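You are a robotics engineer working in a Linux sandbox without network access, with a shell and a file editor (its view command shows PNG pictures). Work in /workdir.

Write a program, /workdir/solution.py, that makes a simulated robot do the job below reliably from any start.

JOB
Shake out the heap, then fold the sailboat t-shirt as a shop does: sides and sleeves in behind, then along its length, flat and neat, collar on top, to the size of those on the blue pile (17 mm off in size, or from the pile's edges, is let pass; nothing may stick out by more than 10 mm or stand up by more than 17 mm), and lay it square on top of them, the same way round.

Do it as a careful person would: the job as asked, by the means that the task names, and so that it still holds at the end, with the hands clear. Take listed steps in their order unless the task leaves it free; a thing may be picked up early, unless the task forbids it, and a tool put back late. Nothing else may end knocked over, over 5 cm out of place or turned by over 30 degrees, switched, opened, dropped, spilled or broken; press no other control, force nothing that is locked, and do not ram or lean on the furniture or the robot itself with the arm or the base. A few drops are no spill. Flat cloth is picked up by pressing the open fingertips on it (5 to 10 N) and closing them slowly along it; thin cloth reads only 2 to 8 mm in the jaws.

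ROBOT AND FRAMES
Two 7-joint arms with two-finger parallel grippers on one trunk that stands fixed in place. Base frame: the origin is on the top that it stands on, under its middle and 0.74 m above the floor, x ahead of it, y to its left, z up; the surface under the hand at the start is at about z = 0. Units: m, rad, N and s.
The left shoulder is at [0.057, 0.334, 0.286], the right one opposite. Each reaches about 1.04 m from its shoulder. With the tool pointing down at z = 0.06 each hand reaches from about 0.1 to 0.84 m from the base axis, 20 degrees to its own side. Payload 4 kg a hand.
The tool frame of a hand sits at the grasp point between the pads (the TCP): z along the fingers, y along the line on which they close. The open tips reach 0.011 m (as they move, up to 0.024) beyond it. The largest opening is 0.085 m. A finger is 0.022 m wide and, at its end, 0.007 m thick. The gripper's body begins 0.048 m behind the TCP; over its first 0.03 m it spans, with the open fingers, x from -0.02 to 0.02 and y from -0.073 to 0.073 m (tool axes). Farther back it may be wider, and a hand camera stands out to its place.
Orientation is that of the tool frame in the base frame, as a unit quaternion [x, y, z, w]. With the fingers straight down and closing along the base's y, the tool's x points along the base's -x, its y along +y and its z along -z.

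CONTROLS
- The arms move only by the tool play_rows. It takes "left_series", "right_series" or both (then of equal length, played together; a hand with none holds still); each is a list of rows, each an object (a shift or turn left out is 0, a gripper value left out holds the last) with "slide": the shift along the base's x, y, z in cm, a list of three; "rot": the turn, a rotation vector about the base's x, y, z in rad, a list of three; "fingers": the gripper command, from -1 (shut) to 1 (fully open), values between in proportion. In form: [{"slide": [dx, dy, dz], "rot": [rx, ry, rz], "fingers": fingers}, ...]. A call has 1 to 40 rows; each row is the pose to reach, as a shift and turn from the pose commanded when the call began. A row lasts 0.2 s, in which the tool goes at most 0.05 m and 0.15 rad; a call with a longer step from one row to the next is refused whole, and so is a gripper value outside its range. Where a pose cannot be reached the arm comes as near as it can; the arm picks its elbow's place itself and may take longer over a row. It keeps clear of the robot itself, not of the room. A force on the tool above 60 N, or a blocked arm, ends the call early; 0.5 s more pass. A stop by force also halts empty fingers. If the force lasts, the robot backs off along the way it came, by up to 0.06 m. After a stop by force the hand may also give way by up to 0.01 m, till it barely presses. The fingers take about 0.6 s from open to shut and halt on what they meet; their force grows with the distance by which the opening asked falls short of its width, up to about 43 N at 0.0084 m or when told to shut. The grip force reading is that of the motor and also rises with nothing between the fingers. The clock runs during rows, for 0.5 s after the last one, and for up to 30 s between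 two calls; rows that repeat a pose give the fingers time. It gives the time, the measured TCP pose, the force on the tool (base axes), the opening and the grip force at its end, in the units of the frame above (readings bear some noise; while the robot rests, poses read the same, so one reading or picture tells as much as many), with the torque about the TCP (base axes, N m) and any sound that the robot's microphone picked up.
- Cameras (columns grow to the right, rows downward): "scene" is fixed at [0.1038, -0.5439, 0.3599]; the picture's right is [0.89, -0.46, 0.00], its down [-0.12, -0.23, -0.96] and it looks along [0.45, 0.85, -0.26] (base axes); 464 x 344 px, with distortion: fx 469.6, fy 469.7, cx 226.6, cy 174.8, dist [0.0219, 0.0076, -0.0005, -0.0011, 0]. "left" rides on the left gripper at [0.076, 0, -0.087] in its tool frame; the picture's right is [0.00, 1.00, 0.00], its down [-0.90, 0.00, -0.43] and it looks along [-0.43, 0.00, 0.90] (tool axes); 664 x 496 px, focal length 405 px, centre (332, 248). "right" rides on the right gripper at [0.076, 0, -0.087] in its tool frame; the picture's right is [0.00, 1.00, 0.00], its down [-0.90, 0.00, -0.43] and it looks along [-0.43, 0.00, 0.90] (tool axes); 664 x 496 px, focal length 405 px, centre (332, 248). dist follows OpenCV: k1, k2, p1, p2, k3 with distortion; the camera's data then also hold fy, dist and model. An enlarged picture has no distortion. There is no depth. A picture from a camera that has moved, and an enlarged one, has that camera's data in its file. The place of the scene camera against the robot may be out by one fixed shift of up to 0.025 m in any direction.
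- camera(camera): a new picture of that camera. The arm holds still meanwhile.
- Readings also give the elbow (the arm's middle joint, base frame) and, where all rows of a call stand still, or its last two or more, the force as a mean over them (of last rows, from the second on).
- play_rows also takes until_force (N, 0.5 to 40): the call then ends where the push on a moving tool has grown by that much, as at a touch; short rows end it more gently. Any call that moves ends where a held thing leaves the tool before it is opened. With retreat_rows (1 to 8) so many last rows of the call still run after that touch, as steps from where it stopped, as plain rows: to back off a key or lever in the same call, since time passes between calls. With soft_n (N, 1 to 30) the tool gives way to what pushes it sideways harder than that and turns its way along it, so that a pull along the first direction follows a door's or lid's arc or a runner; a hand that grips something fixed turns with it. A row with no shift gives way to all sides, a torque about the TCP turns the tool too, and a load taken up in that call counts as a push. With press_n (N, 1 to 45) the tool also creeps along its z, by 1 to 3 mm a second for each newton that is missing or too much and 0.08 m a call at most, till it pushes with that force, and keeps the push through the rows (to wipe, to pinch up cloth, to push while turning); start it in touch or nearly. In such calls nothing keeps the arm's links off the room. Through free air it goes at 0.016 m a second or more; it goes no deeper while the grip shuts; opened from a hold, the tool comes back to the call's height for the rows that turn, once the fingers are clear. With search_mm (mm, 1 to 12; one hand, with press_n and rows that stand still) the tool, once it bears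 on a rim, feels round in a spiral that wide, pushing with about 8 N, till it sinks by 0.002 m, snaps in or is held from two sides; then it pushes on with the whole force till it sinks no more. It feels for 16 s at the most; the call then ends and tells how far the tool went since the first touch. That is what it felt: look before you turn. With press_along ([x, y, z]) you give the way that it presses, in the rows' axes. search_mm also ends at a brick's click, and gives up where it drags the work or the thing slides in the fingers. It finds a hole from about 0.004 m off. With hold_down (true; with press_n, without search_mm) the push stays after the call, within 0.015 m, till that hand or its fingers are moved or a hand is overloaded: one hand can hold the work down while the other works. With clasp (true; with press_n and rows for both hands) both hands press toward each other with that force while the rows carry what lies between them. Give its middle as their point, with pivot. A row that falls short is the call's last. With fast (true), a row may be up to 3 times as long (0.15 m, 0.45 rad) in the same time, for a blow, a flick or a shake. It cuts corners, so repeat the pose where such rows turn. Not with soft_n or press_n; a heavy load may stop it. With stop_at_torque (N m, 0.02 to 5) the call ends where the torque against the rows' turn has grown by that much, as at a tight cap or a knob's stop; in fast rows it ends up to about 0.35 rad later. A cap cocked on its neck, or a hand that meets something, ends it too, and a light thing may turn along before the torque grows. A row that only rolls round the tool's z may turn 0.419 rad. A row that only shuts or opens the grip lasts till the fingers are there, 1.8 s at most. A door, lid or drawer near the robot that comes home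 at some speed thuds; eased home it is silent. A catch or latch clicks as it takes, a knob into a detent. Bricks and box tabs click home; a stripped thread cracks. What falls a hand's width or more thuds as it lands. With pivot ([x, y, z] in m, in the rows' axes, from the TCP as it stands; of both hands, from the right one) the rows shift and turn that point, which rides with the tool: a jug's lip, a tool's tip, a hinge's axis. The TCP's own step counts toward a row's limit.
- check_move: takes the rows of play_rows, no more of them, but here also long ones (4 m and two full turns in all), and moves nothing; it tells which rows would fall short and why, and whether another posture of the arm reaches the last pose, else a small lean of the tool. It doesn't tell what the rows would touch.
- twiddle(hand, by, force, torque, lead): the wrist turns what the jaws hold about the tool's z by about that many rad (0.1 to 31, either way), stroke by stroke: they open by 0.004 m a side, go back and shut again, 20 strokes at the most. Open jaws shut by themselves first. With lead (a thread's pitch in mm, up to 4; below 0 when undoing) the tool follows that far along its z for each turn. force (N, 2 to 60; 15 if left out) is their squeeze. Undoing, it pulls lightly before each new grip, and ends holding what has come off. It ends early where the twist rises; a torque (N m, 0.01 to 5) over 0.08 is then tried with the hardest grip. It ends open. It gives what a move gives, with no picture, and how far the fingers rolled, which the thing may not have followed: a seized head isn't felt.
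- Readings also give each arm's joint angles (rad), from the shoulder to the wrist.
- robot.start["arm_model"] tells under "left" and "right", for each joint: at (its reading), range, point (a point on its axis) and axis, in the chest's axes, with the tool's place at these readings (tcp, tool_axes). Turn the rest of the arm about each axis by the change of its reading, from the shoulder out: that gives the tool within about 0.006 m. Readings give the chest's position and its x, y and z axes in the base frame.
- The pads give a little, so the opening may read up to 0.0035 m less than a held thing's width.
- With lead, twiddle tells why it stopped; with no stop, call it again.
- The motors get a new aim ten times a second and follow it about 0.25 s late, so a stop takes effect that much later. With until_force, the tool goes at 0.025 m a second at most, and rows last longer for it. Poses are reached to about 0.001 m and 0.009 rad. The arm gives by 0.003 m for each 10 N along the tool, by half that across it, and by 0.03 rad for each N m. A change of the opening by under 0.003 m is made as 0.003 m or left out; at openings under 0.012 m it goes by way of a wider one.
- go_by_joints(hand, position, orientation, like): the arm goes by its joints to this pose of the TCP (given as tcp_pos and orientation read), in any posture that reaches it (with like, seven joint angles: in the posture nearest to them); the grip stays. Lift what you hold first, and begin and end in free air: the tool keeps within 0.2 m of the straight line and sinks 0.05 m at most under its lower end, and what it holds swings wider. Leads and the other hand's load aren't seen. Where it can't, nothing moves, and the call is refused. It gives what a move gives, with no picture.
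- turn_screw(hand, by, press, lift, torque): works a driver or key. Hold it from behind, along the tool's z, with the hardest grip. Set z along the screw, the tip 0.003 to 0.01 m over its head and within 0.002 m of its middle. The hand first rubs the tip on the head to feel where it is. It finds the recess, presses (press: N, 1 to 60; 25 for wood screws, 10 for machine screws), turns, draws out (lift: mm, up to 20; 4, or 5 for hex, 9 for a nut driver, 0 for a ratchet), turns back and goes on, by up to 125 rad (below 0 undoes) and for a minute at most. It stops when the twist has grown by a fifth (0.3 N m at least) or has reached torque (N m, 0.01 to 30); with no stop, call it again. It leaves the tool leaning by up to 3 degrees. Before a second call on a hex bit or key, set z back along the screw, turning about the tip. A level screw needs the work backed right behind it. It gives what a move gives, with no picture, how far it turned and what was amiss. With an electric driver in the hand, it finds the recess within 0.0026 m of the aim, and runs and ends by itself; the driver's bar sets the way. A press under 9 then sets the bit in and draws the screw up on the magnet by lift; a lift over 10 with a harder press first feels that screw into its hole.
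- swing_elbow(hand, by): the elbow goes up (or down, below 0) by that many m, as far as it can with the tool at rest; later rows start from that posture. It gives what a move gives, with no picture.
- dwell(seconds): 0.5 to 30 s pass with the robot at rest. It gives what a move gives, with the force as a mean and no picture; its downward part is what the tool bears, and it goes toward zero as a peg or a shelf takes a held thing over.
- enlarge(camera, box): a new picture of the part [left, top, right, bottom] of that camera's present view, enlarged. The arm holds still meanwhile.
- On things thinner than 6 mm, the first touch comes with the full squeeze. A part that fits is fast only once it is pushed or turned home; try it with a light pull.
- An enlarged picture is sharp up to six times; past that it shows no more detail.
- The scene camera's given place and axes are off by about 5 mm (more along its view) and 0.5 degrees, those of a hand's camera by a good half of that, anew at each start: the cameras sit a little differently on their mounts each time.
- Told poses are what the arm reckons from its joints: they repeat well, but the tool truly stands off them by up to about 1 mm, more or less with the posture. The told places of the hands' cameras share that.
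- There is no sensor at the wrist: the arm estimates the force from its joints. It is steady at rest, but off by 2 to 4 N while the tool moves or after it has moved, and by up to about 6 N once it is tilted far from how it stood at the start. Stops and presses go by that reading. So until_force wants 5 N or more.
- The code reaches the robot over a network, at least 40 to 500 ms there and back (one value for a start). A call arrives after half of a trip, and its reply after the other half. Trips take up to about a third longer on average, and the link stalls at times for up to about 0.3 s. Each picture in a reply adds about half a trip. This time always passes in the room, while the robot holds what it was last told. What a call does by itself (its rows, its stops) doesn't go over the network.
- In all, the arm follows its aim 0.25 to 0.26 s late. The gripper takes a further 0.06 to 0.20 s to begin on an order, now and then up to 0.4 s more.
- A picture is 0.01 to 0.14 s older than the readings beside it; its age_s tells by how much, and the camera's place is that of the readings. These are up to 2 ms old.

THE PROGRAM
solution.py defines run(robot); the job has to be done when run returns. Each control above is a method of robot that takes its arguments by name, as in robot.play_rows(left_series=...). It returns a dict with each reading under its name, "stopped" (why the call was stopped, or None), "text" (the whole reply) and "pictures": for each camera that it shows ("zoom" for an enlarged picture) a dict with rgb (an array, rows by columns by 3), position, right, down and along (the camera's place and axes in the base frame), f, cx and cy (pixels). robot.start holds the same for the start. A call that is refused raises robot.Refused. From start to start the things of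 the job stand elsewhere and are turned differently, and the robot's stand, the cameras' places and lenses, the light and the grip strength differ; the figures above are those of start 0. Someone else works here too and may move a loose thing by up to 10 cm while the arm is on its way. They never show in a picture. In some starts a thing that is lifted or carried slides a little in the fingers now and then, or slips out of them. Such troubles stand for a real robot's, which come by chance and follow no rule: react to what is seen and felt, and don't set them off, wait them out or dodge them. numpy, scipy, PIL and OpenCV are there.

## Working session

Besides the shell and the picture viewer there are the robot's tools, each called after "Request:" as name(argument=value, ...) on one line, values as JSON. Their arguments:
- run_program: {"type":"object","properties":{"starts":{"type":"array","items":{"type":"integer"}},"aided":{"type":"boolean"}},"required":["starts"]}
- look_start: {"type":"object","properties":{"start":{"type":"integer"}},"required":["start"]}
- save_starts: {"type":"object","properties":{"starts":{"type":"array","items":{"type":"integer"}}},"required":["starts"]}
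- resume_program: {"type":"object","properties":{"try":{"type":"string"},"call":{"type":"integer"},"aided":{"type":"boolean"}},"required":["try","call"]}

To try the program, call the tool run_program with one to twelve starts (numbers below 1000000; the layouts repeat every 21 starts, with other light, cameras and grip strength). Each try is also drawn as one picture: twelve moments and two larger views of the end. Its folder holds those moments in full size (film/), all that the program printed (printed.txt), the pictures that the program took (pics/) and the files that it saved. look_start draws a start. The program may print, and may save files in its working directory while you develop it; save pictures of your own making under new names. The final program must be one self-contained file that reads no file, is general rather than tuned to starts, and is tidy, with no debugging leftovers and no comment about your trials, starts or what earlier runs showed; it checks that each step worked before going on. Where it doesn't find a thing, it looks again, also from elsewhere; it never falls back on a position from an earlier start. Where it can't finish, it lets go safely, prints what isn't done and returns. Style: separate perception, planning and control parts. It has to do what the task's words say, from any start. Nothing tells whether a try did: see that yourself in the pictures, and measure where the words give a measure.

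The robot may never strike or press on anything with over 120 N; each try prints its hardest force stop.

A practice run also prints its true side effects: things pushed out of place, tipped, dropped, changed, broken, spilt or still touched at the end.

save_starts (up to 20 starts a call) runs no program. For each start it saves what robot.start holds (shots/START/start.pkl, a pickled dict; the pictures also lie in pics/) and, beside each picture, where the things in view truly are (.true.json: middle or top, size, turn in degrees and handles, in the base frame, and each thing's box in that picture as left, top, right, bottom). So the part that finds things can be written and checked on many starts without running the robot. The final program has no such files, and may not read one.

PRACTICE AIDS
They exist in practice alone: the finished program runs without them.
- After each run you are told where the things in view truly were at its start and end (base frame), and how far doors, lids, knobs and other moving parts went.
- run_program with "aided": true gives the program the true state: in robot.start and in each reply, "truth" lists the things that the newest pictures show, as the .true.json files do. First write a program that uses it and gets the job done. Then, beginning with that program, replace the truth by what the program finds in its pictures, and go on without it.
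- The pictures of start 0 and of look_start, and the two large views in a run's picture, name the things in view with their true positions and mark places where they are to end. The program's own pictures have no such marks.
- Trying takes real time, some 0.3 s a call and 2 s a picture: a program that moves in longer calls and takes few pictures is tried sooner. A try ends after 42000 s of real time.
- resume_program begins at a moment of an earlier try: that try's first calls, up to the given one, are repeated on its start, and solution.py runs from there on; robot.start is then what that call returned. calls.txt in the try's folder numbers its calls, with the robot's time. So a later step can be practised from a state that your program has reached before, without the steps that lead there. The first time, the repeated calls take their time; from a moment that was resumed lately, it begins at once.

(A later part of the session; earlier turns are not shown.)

View /workdir/view/a.png

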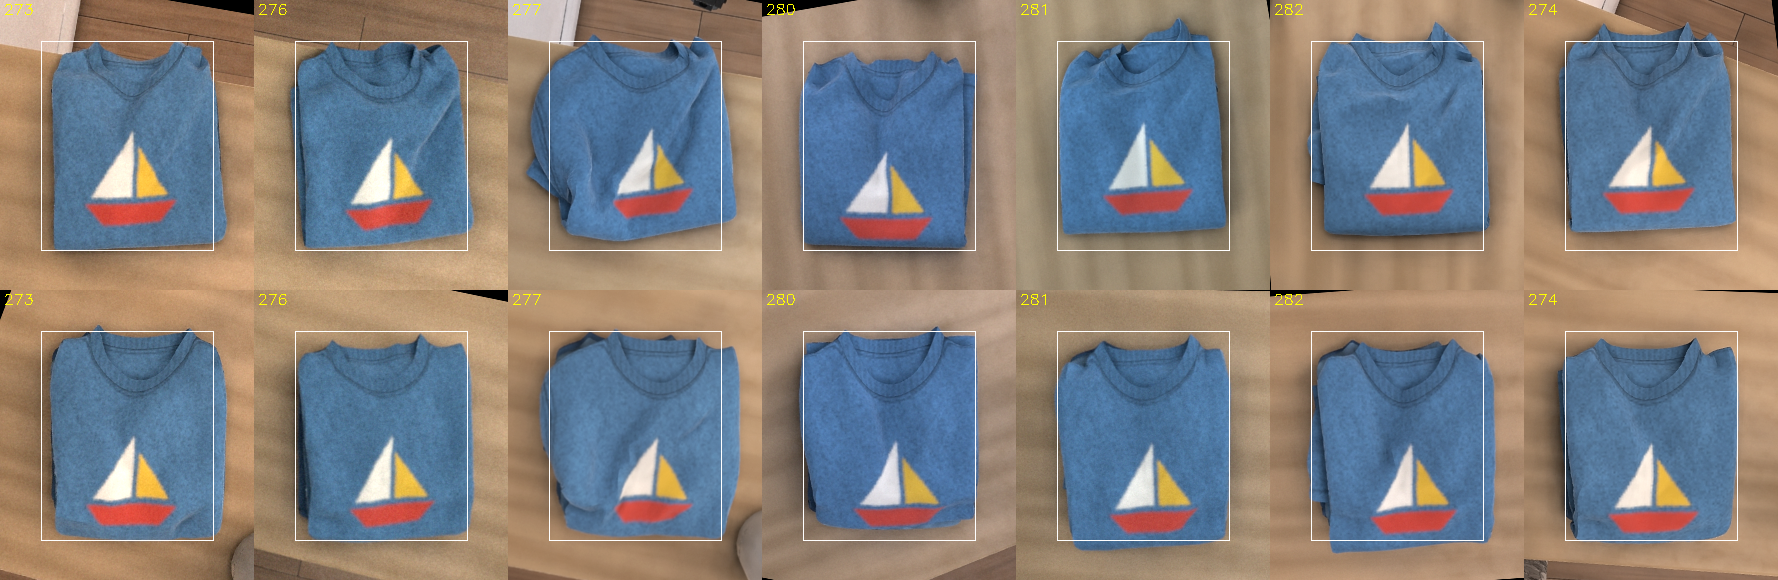

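```bash
cd /workdir; wc -l src/*.py; cat src/a_base.py src/c_space.py
```

```text
  133 src/a_base.py
  406 src/b_perception.py
  239 src/c_space.py
  284 src/d_plan.py
  244 src/e_control.py
  215 src/f_job.py
 1521 total
import contextlib
import itertools
import re

import cv2
import numpy as np
from scipy import ndimage, spatial, stats
from scipy.spatial.transform import Rotation

HANDS = ("left", "right")
OTHER = {"left": "right", "right": "left"}
UP = np.array([0.0, 0.0, 1.0])


class Failure(Exception):
    """A step did not work; the text says what."""


class Blocked(Failure):
    """The arms cannot make a move."""


def unit(v):
    v = np.asarray(v, float)
    return v / max(np.linalg.norm(v), 1e-9)


def along(angle):
    return np.array([np.cos(angle), np.sin(angle)])


def bearing(v):
    return float(np.arctan2(v[1], v[0]))


def left_of(v):
    return np.array([-v[1], v[0]])


def rotated(v, angle):
    return np.cos(angle) * v + np.sin(angle) * left_of(v)


def wrap(angle):
    return (angle + np.pi) % (2 * np.pi) - np.pi


# ----------------------------------------------------------------------------
# The robot's geometry
#
# A hand's pose is [x, y, z, heading, lean x, lean y]: the place of the shut
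# fingertips, the direction in which the hand camera stands out, and the tilt
# (rad) that moves the wrist that way from straight above the tips.
# ----------------------------------------------------------------------------

SHOULDER = {"left": np.array([0.06, 0.33, 0.286]), "right": np.array([0.06, -0.33, 0.286])}
UPPER_ARM, FOREARM, WRIST_TO_TCP, TCP_TO_TIP = 0.4208, 0.3143, 0.3095, 0.024
FULL_OPENING = 0.085
CAMERA_PLACE = np.array([0.076, 0.0, -0.087])
CAMERA_AXES = np.array([[0.0, 1.0, 0.0], [-0.903, 0.0, -0.43], [-0.43, 0.0, 0.903]])
# Balls that cover a hand: x, y, z in the tool frame, and radius.
HAND_BALLS = np.array([
    [0, 0, 0.005, 0.022], [0, 0.04, -0.008, 0.016], [0, -0.04, -0.008, 0.016],
    [0, 0.035, -0.05, 0.028], [0, -0.035, -0.05, 0.028],
    [0, 0, -0.10, 0.045], [0.078, 0, -0.095, 0.035], [0, 0, -0.16, 0.05],
    [0, 0, -0.235, 0.048], [0, 0, -WRIST_TO_TCP, 0.06]])


def pose(xy, z, heading, lean=(0.0, 0.0)):
    return np.array([xy[0], xy[1], z, heading, lean[0], lean[1]], float)


def tool_frames(poses):
    """TCP positions and orientation matrices of an array of poses."""
    poses = np.atleast_2d(poses)
    c, s, zero = np.cos(poses[:, 3]), np.sin(poses[:, 3]), np.zeros(len(poses))
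    upright = np.stack([c, s, zero, s, -c, zero, zero, zero, zero - 1], 1).reshape(-1, 3, 3)
    axes = Rotation.from_rotvec(np.stack([-poses[:, 5], poses[:, 4], zero], 1)).as_matrix() @ upright
    return poses[:, :3] - TCP_TO_TIP * axes[:, :, 2], axes


def pose_of(tcp, axes, near_heading):
    """The pose of a tool frame, with the heading unwound to lie near the one given."""
    back = -axes[:, 2]
    lean = unit(back[:2]) * np.arccos(np.clip(back[2], -1, 1))
    x_axis = Rotation.from_rotvec([lean[1], -lean[0], 0]).apply(axes[:, 0])
    heading = near_heading + wrap(bearing(x_axis) - near_heading)
    return np.r_[tcp + TCP_TO_TIP * axes[:, 2], heading, lean]


class Postures:
    """An arm's elbow-up postures at an array of poses."""

    def __init__(self, hand, poses):
        poses = np.atleast_2d(poses)
        self.hand, shoulder = hand, SHOULDER[hand]
        self.tcp, self.axes = tool_frames(poses)
        self.wrist = self.tcp - WRIST_TO_TCP * self.axes[:, :, 2]
        reach = self.wrist - shoulder
        span = np.linalg.norm(reach, axis=1)
        self.azimuth = np.arctan2(reach[:, 1], reach[:, 0])
        out = np.stack([np.cos(self.azimuth), np.sin(self.azimuth), 0 * span], 1)
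        spread = np.arccos(np.clip((UPPER_ARM ** 2 + span ** 2 - FOREARM ** 2) / (2 * UPPER_ARM * span), -1, 1))
        self.pitch = np.arccos(reach[:, 2] / span) - spread
        self.bend = np.arccos(np.clip((span ** 2 - UPPER_ARM ** 2 - FOREARM ** 2) / (2 * UPPER_ARM * FOREARM), -1, 1))
        self.elbow = shoulder + UPPER_ARM * (np.sin(self.pitch)[:, None] * out + np.cos(self.pitch)[:, None] * UP)
        slope = (self.pitch + self.bend)[:, None]
        across = np.cross(UP, out)
        forearm = np.stack([np.cos(slope) * out - np.sin(slope) * UP, across,
                            np.sin(slope) * out + np.cos(slope) * UP], 1)
        local = forearm @ self.axes
        self.twist = np.arctan2(local[:, 1, 2], local[:, 0, 2])
        self.flex = np.arccos(np.clip(local[:, 2, 2], -1, 1))
        plain_roll = poses[:, 3] - self.azimuth
        self.roll = plain_roll + wrap(np.arctan2(local[:, 2, 1], local[:, 2, 0]) - plain_roll)
        # Room left to the nearest limit, in metres; a radian counts as 0.2 m.
        self.slack = np.min([span - 0.25, 0.724 - span, 0.2 * (2.0 - self.flex), 0.2 * (self.flex - 0.2),
                             0.2 * (2.85 - np.abs(self.roll)), 0.2 * (2.4 - np.abs(self.azimuth)),
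                             0.2 * (2.0 - np.abs(self.twist)), 0.1 * (self.pitch - 0.1)], axis=0)

    def joints(self):
        """Joint angles of the first posture."""
        side = -1 if self.hand == "left" else 1
        return [float(a[0]) for a in (side * self.azimuth, self.pitch, 0 * self.pitch, self.bend,
                                      -side * self.twist, self.flex, side * self.roll)]

    def balls(self):
        """Centres (pose, ball, xyz) and radii of balls that cover the hand, then the arm."""
        hand = self.tcp[:, None] + np.einsum("nij,kj->nki", self.axes, HAND_BALLS[:, :3])
        shoulder = SHOULDER[self.hand]
        arm = [self.wrist + t * (self.elbow - self.wrist) for t in (0.25, 0.5, 0.75, 1.0)]
        arm += [shoulder + t * (self.elbow - shoulder) for t in (0.75, 0.5, 0.25)]
        return np.concatenate([hand, np.stack(arm, 1)], 1), np.r_[HAND_BALLS[:, 3], [0.055] * len(arm)]


# ----------------------------------------------------------------------------
# Planning: free space, ways through it, and places to look from
#
# A path is an array of poses; a move is a dict of equally long paths by hand.
# ----------------------------------------------------------------------------

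POSTS = np.array([[0.06, 0.33, 0.055, 0.34], [0.06, -0.33, 0.055, 0.34], [-0.01, 0.0, 0.05, 0.9]])  # x, y, radius, top
MARGIN, SITE_MARGIN, WIDE_MARGIN = 0.012, 0.02, 0.035
EXTRA_LEANS = np.array([np.zeros(2)] + [r * along(a) for r in (0.2, 0.4, 0.6, 0.85) for a in np.arange(8) * np.pi / 4])
BASELINE = 0.11
SIGHT_TILT = 0.26  # from the fingers to the middle of what the hand camera sees past them


def raised(poses, dz):
    return poses + np.array([0, 0, dz, 0, 0, 0])


def turned(poses, angle):
    return poses + np.array([0, 0, 0, angle, 0, 0])


def in_steps(move, step, turn):
    """The move cut into rows no longer than step (m) and turn (rad), and each row's place along the old paths."""
    counts = 1
    for path in move.values():
        change = np.diff(path, axis=0)
        angles = np.abs(change[:, 3]) + np.linalg.norm(change[:, 4:], axis=1)
        lengths = np.linalg.norm(change[:, :3], axis=1) + TCP_TO_TIP * np.linalg.norm(change[:, 4:], axis=1)
        counts = np.maximum(counts, np.ceil(np.maximum(lengths / step, angles / turn)).astype(int))
    places = np.concatenate([k + np.arange(1, n + 1) / n for k, n in enumerate(counts)])
    knots = np.arange(len(counts) + 1)
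    return {hand: np.column_stack([np.interp(places, knots, column) for column in np.transpose(path)])
            for hand, path in move.items()}, places


def arm_gap(one, other):
    """The room between two arms' balls, pose by pose."""
    (a, a_radii), (b, b_radii) = one, other
    return (np.linalg.norm(a[:, :, None] - b[:, None], axis=-1) - a_radii[:, None] - b_radii).min((1, 2))


class Space:
    """Tells how much room the arms have among the table, the walls, the pile and the robot itself."""

    def __init__(self):
        self.table = None
        self.pile = None
        self.margin = MARGIN

    def room(self, hand, poses):
        """Room to spare at each pose (negative where it won't do), and the arm's balls."""
        arm = Postures(hand, poses)
        centres, radii = arm.balls()
        n = len(HAND_BALLS)
        beside = np.linalg.norm(centres[:, :n, None, :2] - POSTS[:, :2], axis=-1) - POSTS[:, 2]
        posts = np.maximum(beside, centres[:, :n, None, 2] - POSTS[:, 3]).min(-1) - radii[:n]
        room = [arm.slack, posts.min(1), (centres[:, 3:n, 2] - radii[3:n]).min(1) + 0.01]
        if self.table is not None:
            room.append((self.table.from_walls(centres) - radii).min(1) + 0.005)
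            room.append(self.table.inside(centres[:, :n]).min(1) + 0.08)
        if self.pile is not None:
            apart = np.maximum(self.pile.distance(centres[:, 1:n]) - 0.01, centres[:, 1:n, 2] - self.pile.height)
            room.append((apart - radii[1:n]).min(1) + 0.01)
        return np.min(room, axis=0), (centres, radii)

    def pair_room(self, pairs):
        """Room to spare with both hands at each pair of poses."""
        (left, left_balls), (right, right_balls) = (self.room(hand, pairs[:, k]) for k, hand in enumerate(HANDS))
        return np.min([left, right, arm_gap(left_balls, right_balls)], axis=0)

    def leaned(self, hand, path, beside=None):
        """The path leant as little as gives the arm room (beside another arm's balls): cost, path, room, balls."""
        count, kinds = len(path), len(EXTRA_LEANS)
        extra = np.tile(EXTRA_LEANS, (count, 1, 1))
        extra[0] = np.outer(np.linspace(-0.6, 0.6, kinds), along(path[0, 3]))  # both fingertips have to touch
        options = path[:, None] + np.pad(extra, ((0, 0), (0, 0), (4, 0)))
        room, (centres, radii) = self.room(hand, options.reshape(-1, 6))
        if beside is not None:
            room = np.minimum(room, arm_gap((centres, radii), (np.repeat(beside[0], kinds, 0), beside[1])))
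        room = room.reshape(count, kinds)
        low = np.clip(1.3 - path[:, 2:3] / 0.15, 0.2, 1.0)
        cost = 300 * np.clip(self.margin - room, 0, None) + 2 * low * (extra ** 2).sum(-1)
        total, back = cost[0], []
        for k in range(1, count):
            ways = total[:, None] + 2 * ((extra[k - 1][:, None] - extra[k]) ** 2).sum(-1)
            back.append(ways.argmin(0))
            total = ways.min(0) + cost[k]
        picks = [int(total.argmin())]
        for step in back[::-1]:
            picks.insert(0, step[picks[0]])
        chosen = np.arange(count), picks
        return total.min(), options[chosen], room[chosen].min(), (centres.reshape(count, kinds, -1, 3)[chosen], radii)

    def ways_round(self, hand, path):
        """The path with the gripper put round either way (it grips alike after a half turn), leant to fit."""
        roll = Postures(hand, path).roll
        middle = np.round(-(roll.max() + roll.min()) / 2 / np.pi)
        options = []
        for halves in (middle - 1, middle, middle + 1):
            farthest = np.abs(roll + halves * np.pi).max()
            if farthest < 3.7 or halves == middle:
                plain = turned(path, halves * np.pi)
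                cost, *rest = self.leaned(hand, plain)
                options.append((cost + 0.05 * farthest, *rest, plain))
        return options

    def fit(self, paths, wanted=1):
        """The best ways to give one or two paths to the hands: cost, move, room and which path each hand takes."""
        if len(paths) == 1:
            found = [(cost + 600 * max(0.0, -room), {hand: path}, room, {hand: 0})
                     for hand in HANDS for cost, path, room, _, _ in self.ways_round(hand, paths[0])]
            return sorted(found, key=lambda item: item[0])[:wanted]
        pairs = [(pair, order) for order in ((0, 1), (1, 0))
                 for pair in itertools.product(*(self.ways_round(hand, paths[k]) for hand, k in zip(HANDS, order)))]
        found = []
        for pair, order in sorted(pairs, key=lambda item: item[0][0][0] + item[0][1][0]):
            if len(found) >= wanted and pair[0][0] + pair[1][0] >= found[wanted - 1][0]:
                break
            fits = [option[:4] for option in pair]
            if arm_gap(fits[0][3], fits[1][3]).min() < self.margin:
                for k in (0, 1, 0):
                    fits[k] = self.leaned(HANDS[k], pair[k][4], fits[1 - k][3])
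            move = {hand: fitted[1] for hand, fitted in zip(HANDS, fits)}
            rows, _ = in_steps({hand: np.vstack([path[0], path]) for hand, path in move.items()}, 0.04, 0.2)
            room = self.pair_room(np.stack([rows[hand] for hand in HANDS], 1)).min()
            crossed = np.max(move["right"][:, 1] - move["left"][:, 1])
            cost = fits[0][0] + fits[1][0] + 600 * max(0.0, -room) + 30 * max(0.0, crossed - 0.03)
            found = sorted(found + [(cost, move, room, dict(zip(HANDS, order)))], key=lambda item: item[0])
        return found[:wanted]

    def parks(self, hand):
        """Poses in which a hand waits, the one farthest from the other arm first."""
        side = 1 if hand == "left" else -1
        poses = np.array([pose(SHOULDER[hand][:2] + reach * along(side * a), 0.17, side * a)
                          for a in (0.6, 0.2, -0.2, -0.6, -1.0) for reach in (0.41, 0.34)])
        room = self.room(hand, poses)[0]
        return poses[room >= min(0.01, room.max())]

    def way(self, start, goal, margin, seed):
        """A list of pairs of poses by which both empty hands get from one pair to another, or None.

        Where the straight way is blocked, trees of free ways are grown from both ends until they meet.
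        """
        ends = np.array([start, goal])
        tightness = self.pair_room(ends) - 0.004

        def distance(a, b):
            return np.abs((a - b) * [1, 1, 1, 0.15, 0.25, 0.25]).max((-1, -2))

        def advance(a, b):
            rows = np.linspace(a, b, int(distance(a, b) / 0.02) + 2)
            needed = np.minimum(tightness + 0.05 * distance(rows[:, None], ends), margin).min(1)
            blocked = np.flatnonzero(self.pair_room(rows) < needed)
            return rows[max(blocked[0] - 2, 0)] if len(blocked) else b

        def grow(tree, target):
            branch = tree[int(np.argmin(distance(np.array([branch[-1] for branch in tree]), target)))]
            tree.append(branch + [advance(branch[-1], target)])
            return tree[-1]

        random = np.random.default_rng(seed)
        trees, target = ([[start]], [[goal]]), goal
        for attempt in range(1500):
            first = grow(trees[attempt % 2], target)
            second = grow(trees[1 - attempt % 2], first[-1])
            if second[-1] is first[-1]:
                break
            target = start + random.random((2, 1)).round() * (goal - start)
            moved = random.random((2, 1)) < 0.7
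            target = target + moved * random.normal(0, [0.15, 0.15, 0.12, 0.7, 0.25, 0.25], (2, 6))
            target[:, 2] = np.maximum(target[:, 2], ends[:, :, 2].min())
        else:
            return None
        route = (first + second[-2::-1])[::-1 if attempt % 2 else 1]
        for _ in range(2):
            route = [p for a, b in zip(route, route[1:]) for p in np.linspace(a, b, 4)[:-1]] + route[-1:]
            short, k = route[:1], 0
            while k < len(route) - 1:
                k = next((n for n in range(len(route) - 1, k + 1, -1) if advance(route[k], route[n]) is route[n]), k + 1)
                short.append(route[k])
            route = short
        return route

    def step_aside(self, poses, hand):
        """A pose a short way beside a hand's, from which its camera gets a second view."""
        options = [{**poses, hand: poses[hand] + np.r_[BASELINE * along(poses[hand][3] + angle), 0, 0, 0, 0]}
                   for angle in (np.pi / 2, -np.pi / 2, 0.0, np.pi)]
        room = self.pair_room(np.array([[option[name] for name in HANDS] for option in options]))
        return options[np.argmax(room.clip(max=0.02))][hand]

    def lookouts(self, hand, points, now, height):
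        """Poses from which the hand's camera sees the points, best first, with the camera's places."""
        target = (points.min(0) + points.max(0)) / 2
        offsets = [np.zeros(2)] + [r * along(a) for r in (0.1, 0.2, 0.3, 0.42) for a in np.arange(8) * np.pi / 4]
        grid = np.array([[*(target[:2] + offset), height + rise, heading] for offset in offsets
                         for rise in (0.0, 0.06, 0.12, 0.18) for heading in np.arange(-6, 6) * np.pi / 6])
        place = grid[:, :3]
        aim = target - place
        slant = np.arctan2(np.linalg.norm(aim[:, :2], axis=1), -aim[:, 2])
        lean = -SIGHT_TILT * along(grid[:, 3]).T - aim[:, :2] * (slant / (np.linalg.norm(aim[:, :2], axis=1) + 1e-9))[:, None]
        poses = np.column_stack([grid, lean])
        tcp, axes = tool_frames(poses)
        poses[:, :3] += place - (tcp + axes @ CAMERA_PLACE)
        poses[:, 3] -= 2 * np.pi * np.round(Postures(hand, poses).roll / (2 * np.pi))
        room, (centres, radii) = self.room(hand, poses)
        rays = (points[None] - place[:, None]) @ axes @ CAMERA_AXES.T
        x, y = rays[..., 0] / rays[..., 2], rays[..., 1] / rays[..., 2]
        missed = 1 - ((np.abs(x) < 0.76) & (y > -0.57) & clear_of_fingers(x * 1.05, y + 0.02)).mean(1)
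        cost = (10 * missed + (missed > 0) + slant + 1.5 * (place[:, 2] - height) + 0.04 * np.abs(poses[:, 3] - now[3])
                + 0.1 * np.linalg.norm(poses[:, 4:], axis=1) - 0.5 * place[:, 1] * SHOULDER[hand][1] - 5 * room.clip(max=0.03))
        order = [k for k in np.argsort(cost) if room[k] > 0.012]
        return [(cost[k], poses[k], place[k], (centres[k:k + 1], radii)) for k in order]

    def viewpoints(self, points, now, height, pair):
        """Poses for both hands to look at the points, and the hands that look (two, apart, if pair), best first."""
        def hides(place, balls):
            centres, radii = balls[0][0], balls[1]
            rays = points - place
            share = np.clip((centres - place) @ rays.T / (rays ** 2).sum(1), 0, 1)
            distance = np.linalg.norm(place + share[..., None] * rays - centres[:, None], axis=-1)
            return (distance < radii[:, None] + 0.015).any()

        lookouts = {hand: self.lookouts(hand, points, now[hand], height) for hand in HANDS}
        ranked = sorted(((item, hand) for hand in HANDS for item in lookouts[hand][:40]), key=lambda e: e[0][0])
        for (_, first, place, balls), hand in ranked:
            other = OTHER[hand]
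            if pair:
                for _, second, there, its_balls in lookouts[other][:250]:
                    if (np.linalg.norm(there[:2] - place[:2]) > 0.19 and arm_gap(balls, its_balls)[0] > 0.06
                            and not hides(place, its_balls) and not hides(there, balls)):
                        return {hand: first, other: second}, [hand, other]
            else:
                for rest in (now[other], *self.parks(other)):
                    its_balls = Postures(other, rest).balls()
                    if rest[2] > 0.15 and arm_gap(balls, its_balls)[0] > 0.14 and not hides(place, its_balls):
                        return {hand: first, other: rest}, [hand]
        raise Failure("no place to look from was found")
```

```bash
cd /workdir; cat src/d_plan.py
```

```text
# ----------------------------------------------------------------------------
# Planning: the steps
#
# Places on the shirt are (x, y): from its middle line, and up from its hem.
# ----------------------------------------------------------------------------

BODY_OUTLINE = np.array([[0.161, 0.0], [0.158, 0.25], [0.16, 0.37], [0.125, 0.398], [0.052, 0.437]])
SLEEVE_OUTLINE = np.array([[0.2, 0.25], [0.232, 0.32], [0.19, 0.365]])
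ON_TABLE, LAID = 0.004, 0.012
LEVEL = np.zeros(2)
INSET = 0.024
SKEWS = sorted(itertools.product((0.0, 0.7, -0.7, 1.5), repeat=2), key=lambda skews: np.abs(skews).sum())
HEM_LINE, CHEST_LINE = -0.0105, -0.009  # fold lines against the pile's side, so that the chest covers the rest
SLEEVE_BELOW_COLLAR = 0.127
FALLS_SHORT = 0.058  # what the bend and the pinch take off a flap that is folded over
LENGTH = dict(skew=0.37, z=0.014, x=0.069, inset=0.024, lean=0.4, start_lean=0.1, opening=0.04)
STACK = dict(bite=0.018, opening=0.045, lean=0.3, skew=0.2, height=0.14, end_lean=0.4, x=0.066, z=0.018, beyond=0.009)


class Grip:
    """A pinch across the cloth's edge: where the fingers meet, and the direction that leads off the cloth."""

    def __init__(self, place, outward, lean=0.0):
        self.place, self.outward = place, outward
        self.pose = pose(place, ON_TABLE, bearing(outward) + np.pi / 2, lean * outward)


class Step:
    """What the hands do from pinch to release; Space.fit decides which hand takes which path.

    A step with a shake has it at that knot of its paths, and its fingers close from both sides.
    Otherwise the inner finger stays where it is and the outer one comes to it.
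    """

    def __init__(self, grips, paths, opening, pace, shake=None, drawback=0.0):
        self.grips, self.paths, self.opening = grips, paths, opening
        self.pace, self.shake, self.drawback = pace, shake, drawback


def ranked(space, steps, wanted=1):
    """The best ways to do one of the steps, which come with growing drawback: cost, step, move, each hand's grip."""
    found = []
    for step in steps:
        if found and step.drawback > found[0][0] - 1:
            break
        found += [(cost + step.drawback, step, move, {hand: step.grips[k] for hand, k in order.items()})
                  for cost, move, _, order in space.fit(step.paths, wanted)]
        found.sort(key=lambda option: option[0])
    return found[:wanted]


def ways_to_do(space, steps):
    """The ways to try in turn: the best ones, then those that keep more room."""
    for margin in (MARGIN, WIDE_MARGIN):
        space.margin = margin
        options = ranked(space, steps, 3)
        space.margin = MARGIN
        yield from (option[1:] for option in options if option[0] < options[0][0] + 20)


def on_shirt(body, x, y):
    return body.at(x, y - body.length / 2)


def carry_over(grips, stations, half, final_turns=(0.0, 0.0), lift=0.08):
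    """Two paths that lift two grips and take them side by side through stations (middle, z, lean) of one direction.

    The first grip ends on the left of that direction; the fingers end closing along it, but for
    final_turns. The first station is knot 8.
    """
    first_middle, first_z, first_lean = stations[0]
    direction = unit(stations[-1][0] - first_middle)
    middle, span = (grips[0].place + grips[1].place) / 2, grips[0].place - grips[1].place
    turn = wrap(bearing(left_of(direction)) - bearing(span))
    paths = []
    for side, grip, final_turn in zip((1, -1), grips, final_turns):
        heading = grip.pose[3]
        change = turn + wrap(2 * (bearing(direction) + np.pi / 2 + final_turn - heading - turn)) / 2
        knots = [grip.pose, pose(grip.place, lift, heading, grip.pose[4:] / 2)]
        for share in np.arange(1, 7) / 7:
            apart = np.linalg.norm(span) / 2 * (1 - share) + half * share
            place = middle + share * (first_middle - middle) + side * apart * along(bearing(span) + share * turn)
            lean = share * first_lean + max(0.0, 0.5 - share) * grip.pose[4:]
            knots.append(pose(place, lift + (first_z - lift) * share ** 0.5, heading + share * change, lean))
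        knots += [pose(place + side * half * left_of(direction), z, heading + change, lean) for place, z, lean in stations]
        paths.append(np.array(knots))
    return paths


def lay_down(grips, half, end, direction, drop, opening, skews=(0.0, 0.0)):
    """Hangs the shirt from two grips, shakes it, and lays it down on a slope that ends at end."""
    run = drop + 0.02
    stations = [(end - 0.62 * run * direction, drop + 0.03, LEVEL)]
    stations += [(end - share * run * direction, LAID + share * (drop - LAID), LEVEL) for share in np.linspace(1, 0, 5)]
    return Step(grips, carry_over(grips, stations, half, skews), opening, 0.045, shake=8, drawback=3 * np.abs(skews).sum())


def hem_lay(corners, print_way, site, skews=(0.0, 0.0)):
    """Takes the shirt by the corners of its hem, so that the print faces print_way, and lays it face down on a site."""
    corners = sorted(corners, key=lambda corner: -corner @ left_of(print_way))
    across = unit(corners[0] - corners[1])
    grips = [Grip(corner, rotated(left_of(across), skew)) for corner, skew in zip(corners, skews)]
    return lay_down(grips, 0.153, on_shirt(site, 0.0, 0.026), -site.up, 0.44, 0.04, skews)


def fold_over(grip, end, end_z, direction, lean=0.4):
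    """A path that goes up and down at about 45 degrees, so that the flap does not pull at the rest."""
    share = np.linspace(0, 1, 7)
    start_z, span = grip.pose[2], end - grip.place
    z = start_z + share * (end_z - start_z) + 0.88 * np.linalg.norm(span) * np.minimum(share, 1 - share)
    leans = np.outer(np.clip(1.25 * share, 0, 1), lean * direction - grip.pose[4:]) + grip.pose[4:]
    skew = wrap(bearing(grip.outward) - bearing(-direction))
    return np.column_stack([grip.place + np.outer(share, span), z, grip.pose[3] - 2 * skew * share, leans])


def side_holds(cloth, body, side):
    """Where to take a side of the shirt: at the corner of the hem, and at the sleeve."""
    out = side * body.right
    hem = cloth.inside_edge(on_shirt(body, side * 0.13, 0.06), -body.up, 0.013)
    reach = min(side * body.local(cloth.inside_edge(hem - 0.03 * out, out, 0.0))[0], body.width / 2)
    sleeve = cloth.inside_edge(on_shirt(body, 0.0, body.length - SLEEVE_BELOW_COLLAR), out, INSET)
    return body.at(side * (reach - INSET), body.local(hem)[1]), sleeve


def side_folds(holds, body, side, pile, sleeve_z=0.018):
    """Ways to fold one side in over the back, with the fingers closing straight across the edge or askew."""
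    for skews in ((0.0, 0.0), (-0.6, 0.0), (0.0, 0.6), (0.0, -0.6), (-0.6, 0.6)):
        grips = [Grip(place, rotated(side * body.right, side * skew)) for place, skew in zip(holds, skews)]
        paths = []
        for grip, line, end_z in zip(grips, (HEM_LINE, CHEST_LINE), (LAID, sleeve_z)):
            x, y = body.local(grip.place)
            paths.append(fold_over(grip, body.at(side * (pile.width + 2 * line) - x, y), end_z, -side * body.right))
        yield Step(grips, paths, 0.036, 0.025, drawback=3 * np.abs(skews).sum())


def shoulder_holds(cloth, strip):
    """Where to take the shoulders when both sides are folded in."""
    right, left = (cloth.reaches(strip, side, [strip.length / 2 - 0.07])[0] for side in (1, -1))
    return [cloth.inside_edge(strip.at((right - left) / 2 + side * LENGTH["x"], 0.0), strip.up, LENGTH["inset"]) for side in (1, -1)]


def length_folds(holds, strip, pile):
    """Ways to fold the collar end over the hem, so that it is as long as the pile."""
    line = strip.length / 2 - pile.length - FALLS_SHORT / 2
    for drawback, skew in ((0.0, LENGTH["skew"]), (1.5, 0.37 - LENGTH["skew"]), (3.0, 0.7)):
        grips = [Grip(place, rotated(strip.up, -side * skew), LENGTH["start_lean"]) for place, side in zip(holds, (1, -1))]
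        x, y = strip.local(np.array(holds)).T
        ends = strip.at(x - x.mean() / 2, 2 * line - y)
        yield Step(grips, [fold_over(grip, end, LENGTH["z"], -strip.up, LENGTH["lean"]) for grip, end in zip(grips, ends)], LENGTH["opening"], 0.03,
                   drawback=drawback)


def fold_holds(cloth, packet):
    """Where to take the folded shirt: at the fold."""
    return [cloth.inside_edge(packet.at(side * STACK["x"], 0.0), -packet.up, STACK["bite"]) for side in (1, -1)]


def stackings(holds, packet, pile):
    """Ways to lift the packet by its fold and draw it onto the pile, on an arc over the pile's collar end."""
    brink = pile.at(0.0, pile.length / 2)
    ends = pile.at(*(packet.local(np.array(holds)) - [0.0, STACK["beyond"]]).T)
    far = (brink - ends.mean(0)) @ pile.up
    share = np.linspace(0, 1, 6)
    angles = (1 - share) * np.pi / 2 + share * STACK["z"] / far
    radii = (1 - share) * (STACK["height"] - pile.height) + share * far
    for drawback, skew, lean in ((0.0, STACK["skew"], 1.0), (2.0, 0.55, 1.0), (4.0, 0.2, 0.3)):
        grips = [Grip(place, rotated(-packet.up, side * skew), lean * STACK["lean"]) for place, side in zip(holds, (1, -1))]
        tilt = -lean * STACK["end_lean"] * pile.up
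        stations = [(brink + 0.05 * pile.up, STACK["height"], tilt / 2)]
        stations += [(brink - radius * np.cos(angle) * pile.up, pile.height + radius * np.sin(angle), tilt * (1 + part) / 2)
                     for angle, radius, part in zip(angles, radii, share)]
        paths = carry_over(grips, stations, STACK["x"], (skew, -skew), STACK["height"] / 2)
        for path, end in zip(paths, ends):
            path[2:, :2] += np.outer(np.minimum(np.arange(1, len(path) - 1) / 7, 1), end - path[-1, :2])
        yield Step(grips, paths, STACK["opening"], 0.03, drawback=drawback)


# ----------------------------------------------------------------------------
# Planning: where on the table to work
# ----------------------------------------------------------------------------

def dense(polygon, spacing=0.04):
    return np.concatenate([np.linspace(a, b, int(np.linalg.norm(b - a) / spacing) + 2)[:-1]
                           for a, b in zip(polygon, np.roll(polygon, -1, 0))])


def mirrored(half):
    return np.vstack([half, (half * [-1, 1])[::-1]])


def clearance(space, xy):
    """How far points on the table are from its edges, the walls, the pile and the robot."""
    posts = (np.linalg.norm(xy[..., None, :] - POSTS[:, :2], axis=-1) - POSTS[:, 2]).min(-1)
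    return np.min([space.pile.distance(xy) - 0.011, space.table.inside(xy), space.table.from_walls(xy) - 0.01,
                   posts - 0.02, xy[..., 0] - 0.08], axis=0)


def clear_places(space, shapes, angle, most):
    """A few places, well apart, for the origin of shapes (points, clearance wanted, weight), each with its cost."""
    grid = np.mgrid[0.1:0.85:0.01, -0.6:0.6:0.01].reshape(2, -1).T
    grid = grid[clearance(space, grid) > 0.08]
    frame, cost = Box(LEVEL, angle, 0, 0), np.linalg.norm(grid - [0.45, 0.0], axis=1)
    for points, wanted, weight in shapes:
        cost += weight * np.clip(wanted - clearance(space, grid[:, None] + frame.at(*points.T)).min(1), 0, None)
    places = []
    for k in np.argsort(cost):
        if len(places) == most or cost[k] > cost.min() + 6:
            break
        if all(np.linalg.norm(grid[k] - place) > 0.03 for _, place in places):
            places.append((cost[k], grid[k]))
    return places


def folding_cost(space, body, limit):
    """How awkward it is for the arms to lay the shirt on a site, fold it there and take it to the pile."""
    lay = hem_lay([on_shirt(body, side * 0.153, 0.008) for side in (1, -1)], -body.up, body)
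    lay.paths = [path[lay.shake:] for path in lay.paths]
    tasks = [side_folds([on_shirt(body, side * x, y) for x, y in ((0.137, 0.013), (0.195, 0.315))], body, side, space.pile)
             for side in (1, -1)]
    packet = Box(on_shirt(body, 0.0, 0.085), body.angle + np.pi, space.pile.width, space.pile.length)
    tasks += [[lay], length_folds([on_shirt(body, side * 0.069, 0.4) for side in (1, -1)], body, space.pile),
              stackings([packet.at(side * 0.066, -0.097) for side in (1, -1)], packet, space.pile)]
    total = 0.0
    for steps in tasks:
        if total < limit:
            total += ranked(space, steps)[0][0]
    return total


def choose_site(space):
    """Where the shirt is to lie for folding, as a Box."""
    middle = [0.0, SHIRT_LENGTH / 2]
    shapes = [(dense(mirrored(BODY_OUTLINE)) - middle, 0.025, 600), (mirrored(SLEEVE_OUTLINE) - middle, 0.015, 300)]
    sites = [(cost, Box(place, angle, SHIRT_WIDTH, SHIRT_LENGTH)) for angle in np.radians(np.arange(0, 360, 10))
             for cost, place in clear_places(space, shapes, angle, 4)]
    least, best = np.inf, None
    space.margin = SITE_MARGIN
    for cost, site in sorted(sites, key=lambda item: item[0]):
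        if cost + 3 > least:
            break
        cost += folding_cost(space, site, least - cost)
        if cost < least:
            least, best = cost, site
    space.margin = MARGIN
    return best


def heap_grips(space, mask):
    """Grips on the two far ends of a heap, where the sleeves tend to lie; first the slimmer end."""
    cloth = points_of(mask)
    ends = sorted(far_ends(mask), key=lambda end: np.sum(np.linalg.norm(cloth - end, axis=1) < 0.05))
    across, lifts = left_of(unit(ends[1] - ends[0])), []
    for skews in SKEWS:
        grips = [Grip(spot_near(mask, end, 0.018), rotated(across, skew)) for end, skew in zip(ends, skews)]
        paths = [np.array([grip.pose, raised(grip.pose, 0.08)]) for grip in grips]
        lifts.append(Step(grips, paths, 0.0, 0.0, drawback=2 * np.abs(skews).sum()))
    return ranked(space, lifts)[0][1].grips


def choose_shake_out(space, grips, site):
    """The step that shakes the heap out, and the Box round where the shirt then lies."""
    shapes = [(dense(mirrored(np.array([[0.18, -0.27], [0.17, -0.08], [0.22, -0.04], [0.22, 0.02]]))), 0.025, 500)]
    now = bearing(grips[0].place - grips[1].place) - np.pi / 2
    options = [(cost + 0.3 * abs(turn), end, now + turn) for turn in np.radians(np.arange(-150, 151, 15))
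               for cost, end in clear_places(space, shapes, now + turn, 2)]
    least, best = np.inf, None
    for cost, end, angle in sorted(options, key=lambda option: option[0]):
        if cost + 1 > least:
            break
        way = along(angle)
        step = lay_down(grips, 0.195, end, way, 0.30, 0.055)
        following = hem_lay([end - 0.235 * way + side * 0.15 * left_of(way) for side in (1, -1)], -way, site)
        cost += space.fit(step.paths)[0][0] + space.fit(following.paths)[0][0]
        if cost < least:
            least, best = cost, (step, Box(end - 0.12 * way, angle, 0.46, 0.36))
    return best


def pats(places, height):
    """Paths that bring the fingertips down on one or two places."""
    heading = bearing(places[-1] - places[0])
    return [np.array([pose(place, height + rise, heading) for rise in (0.04, 0.0)]) for place in places]
```

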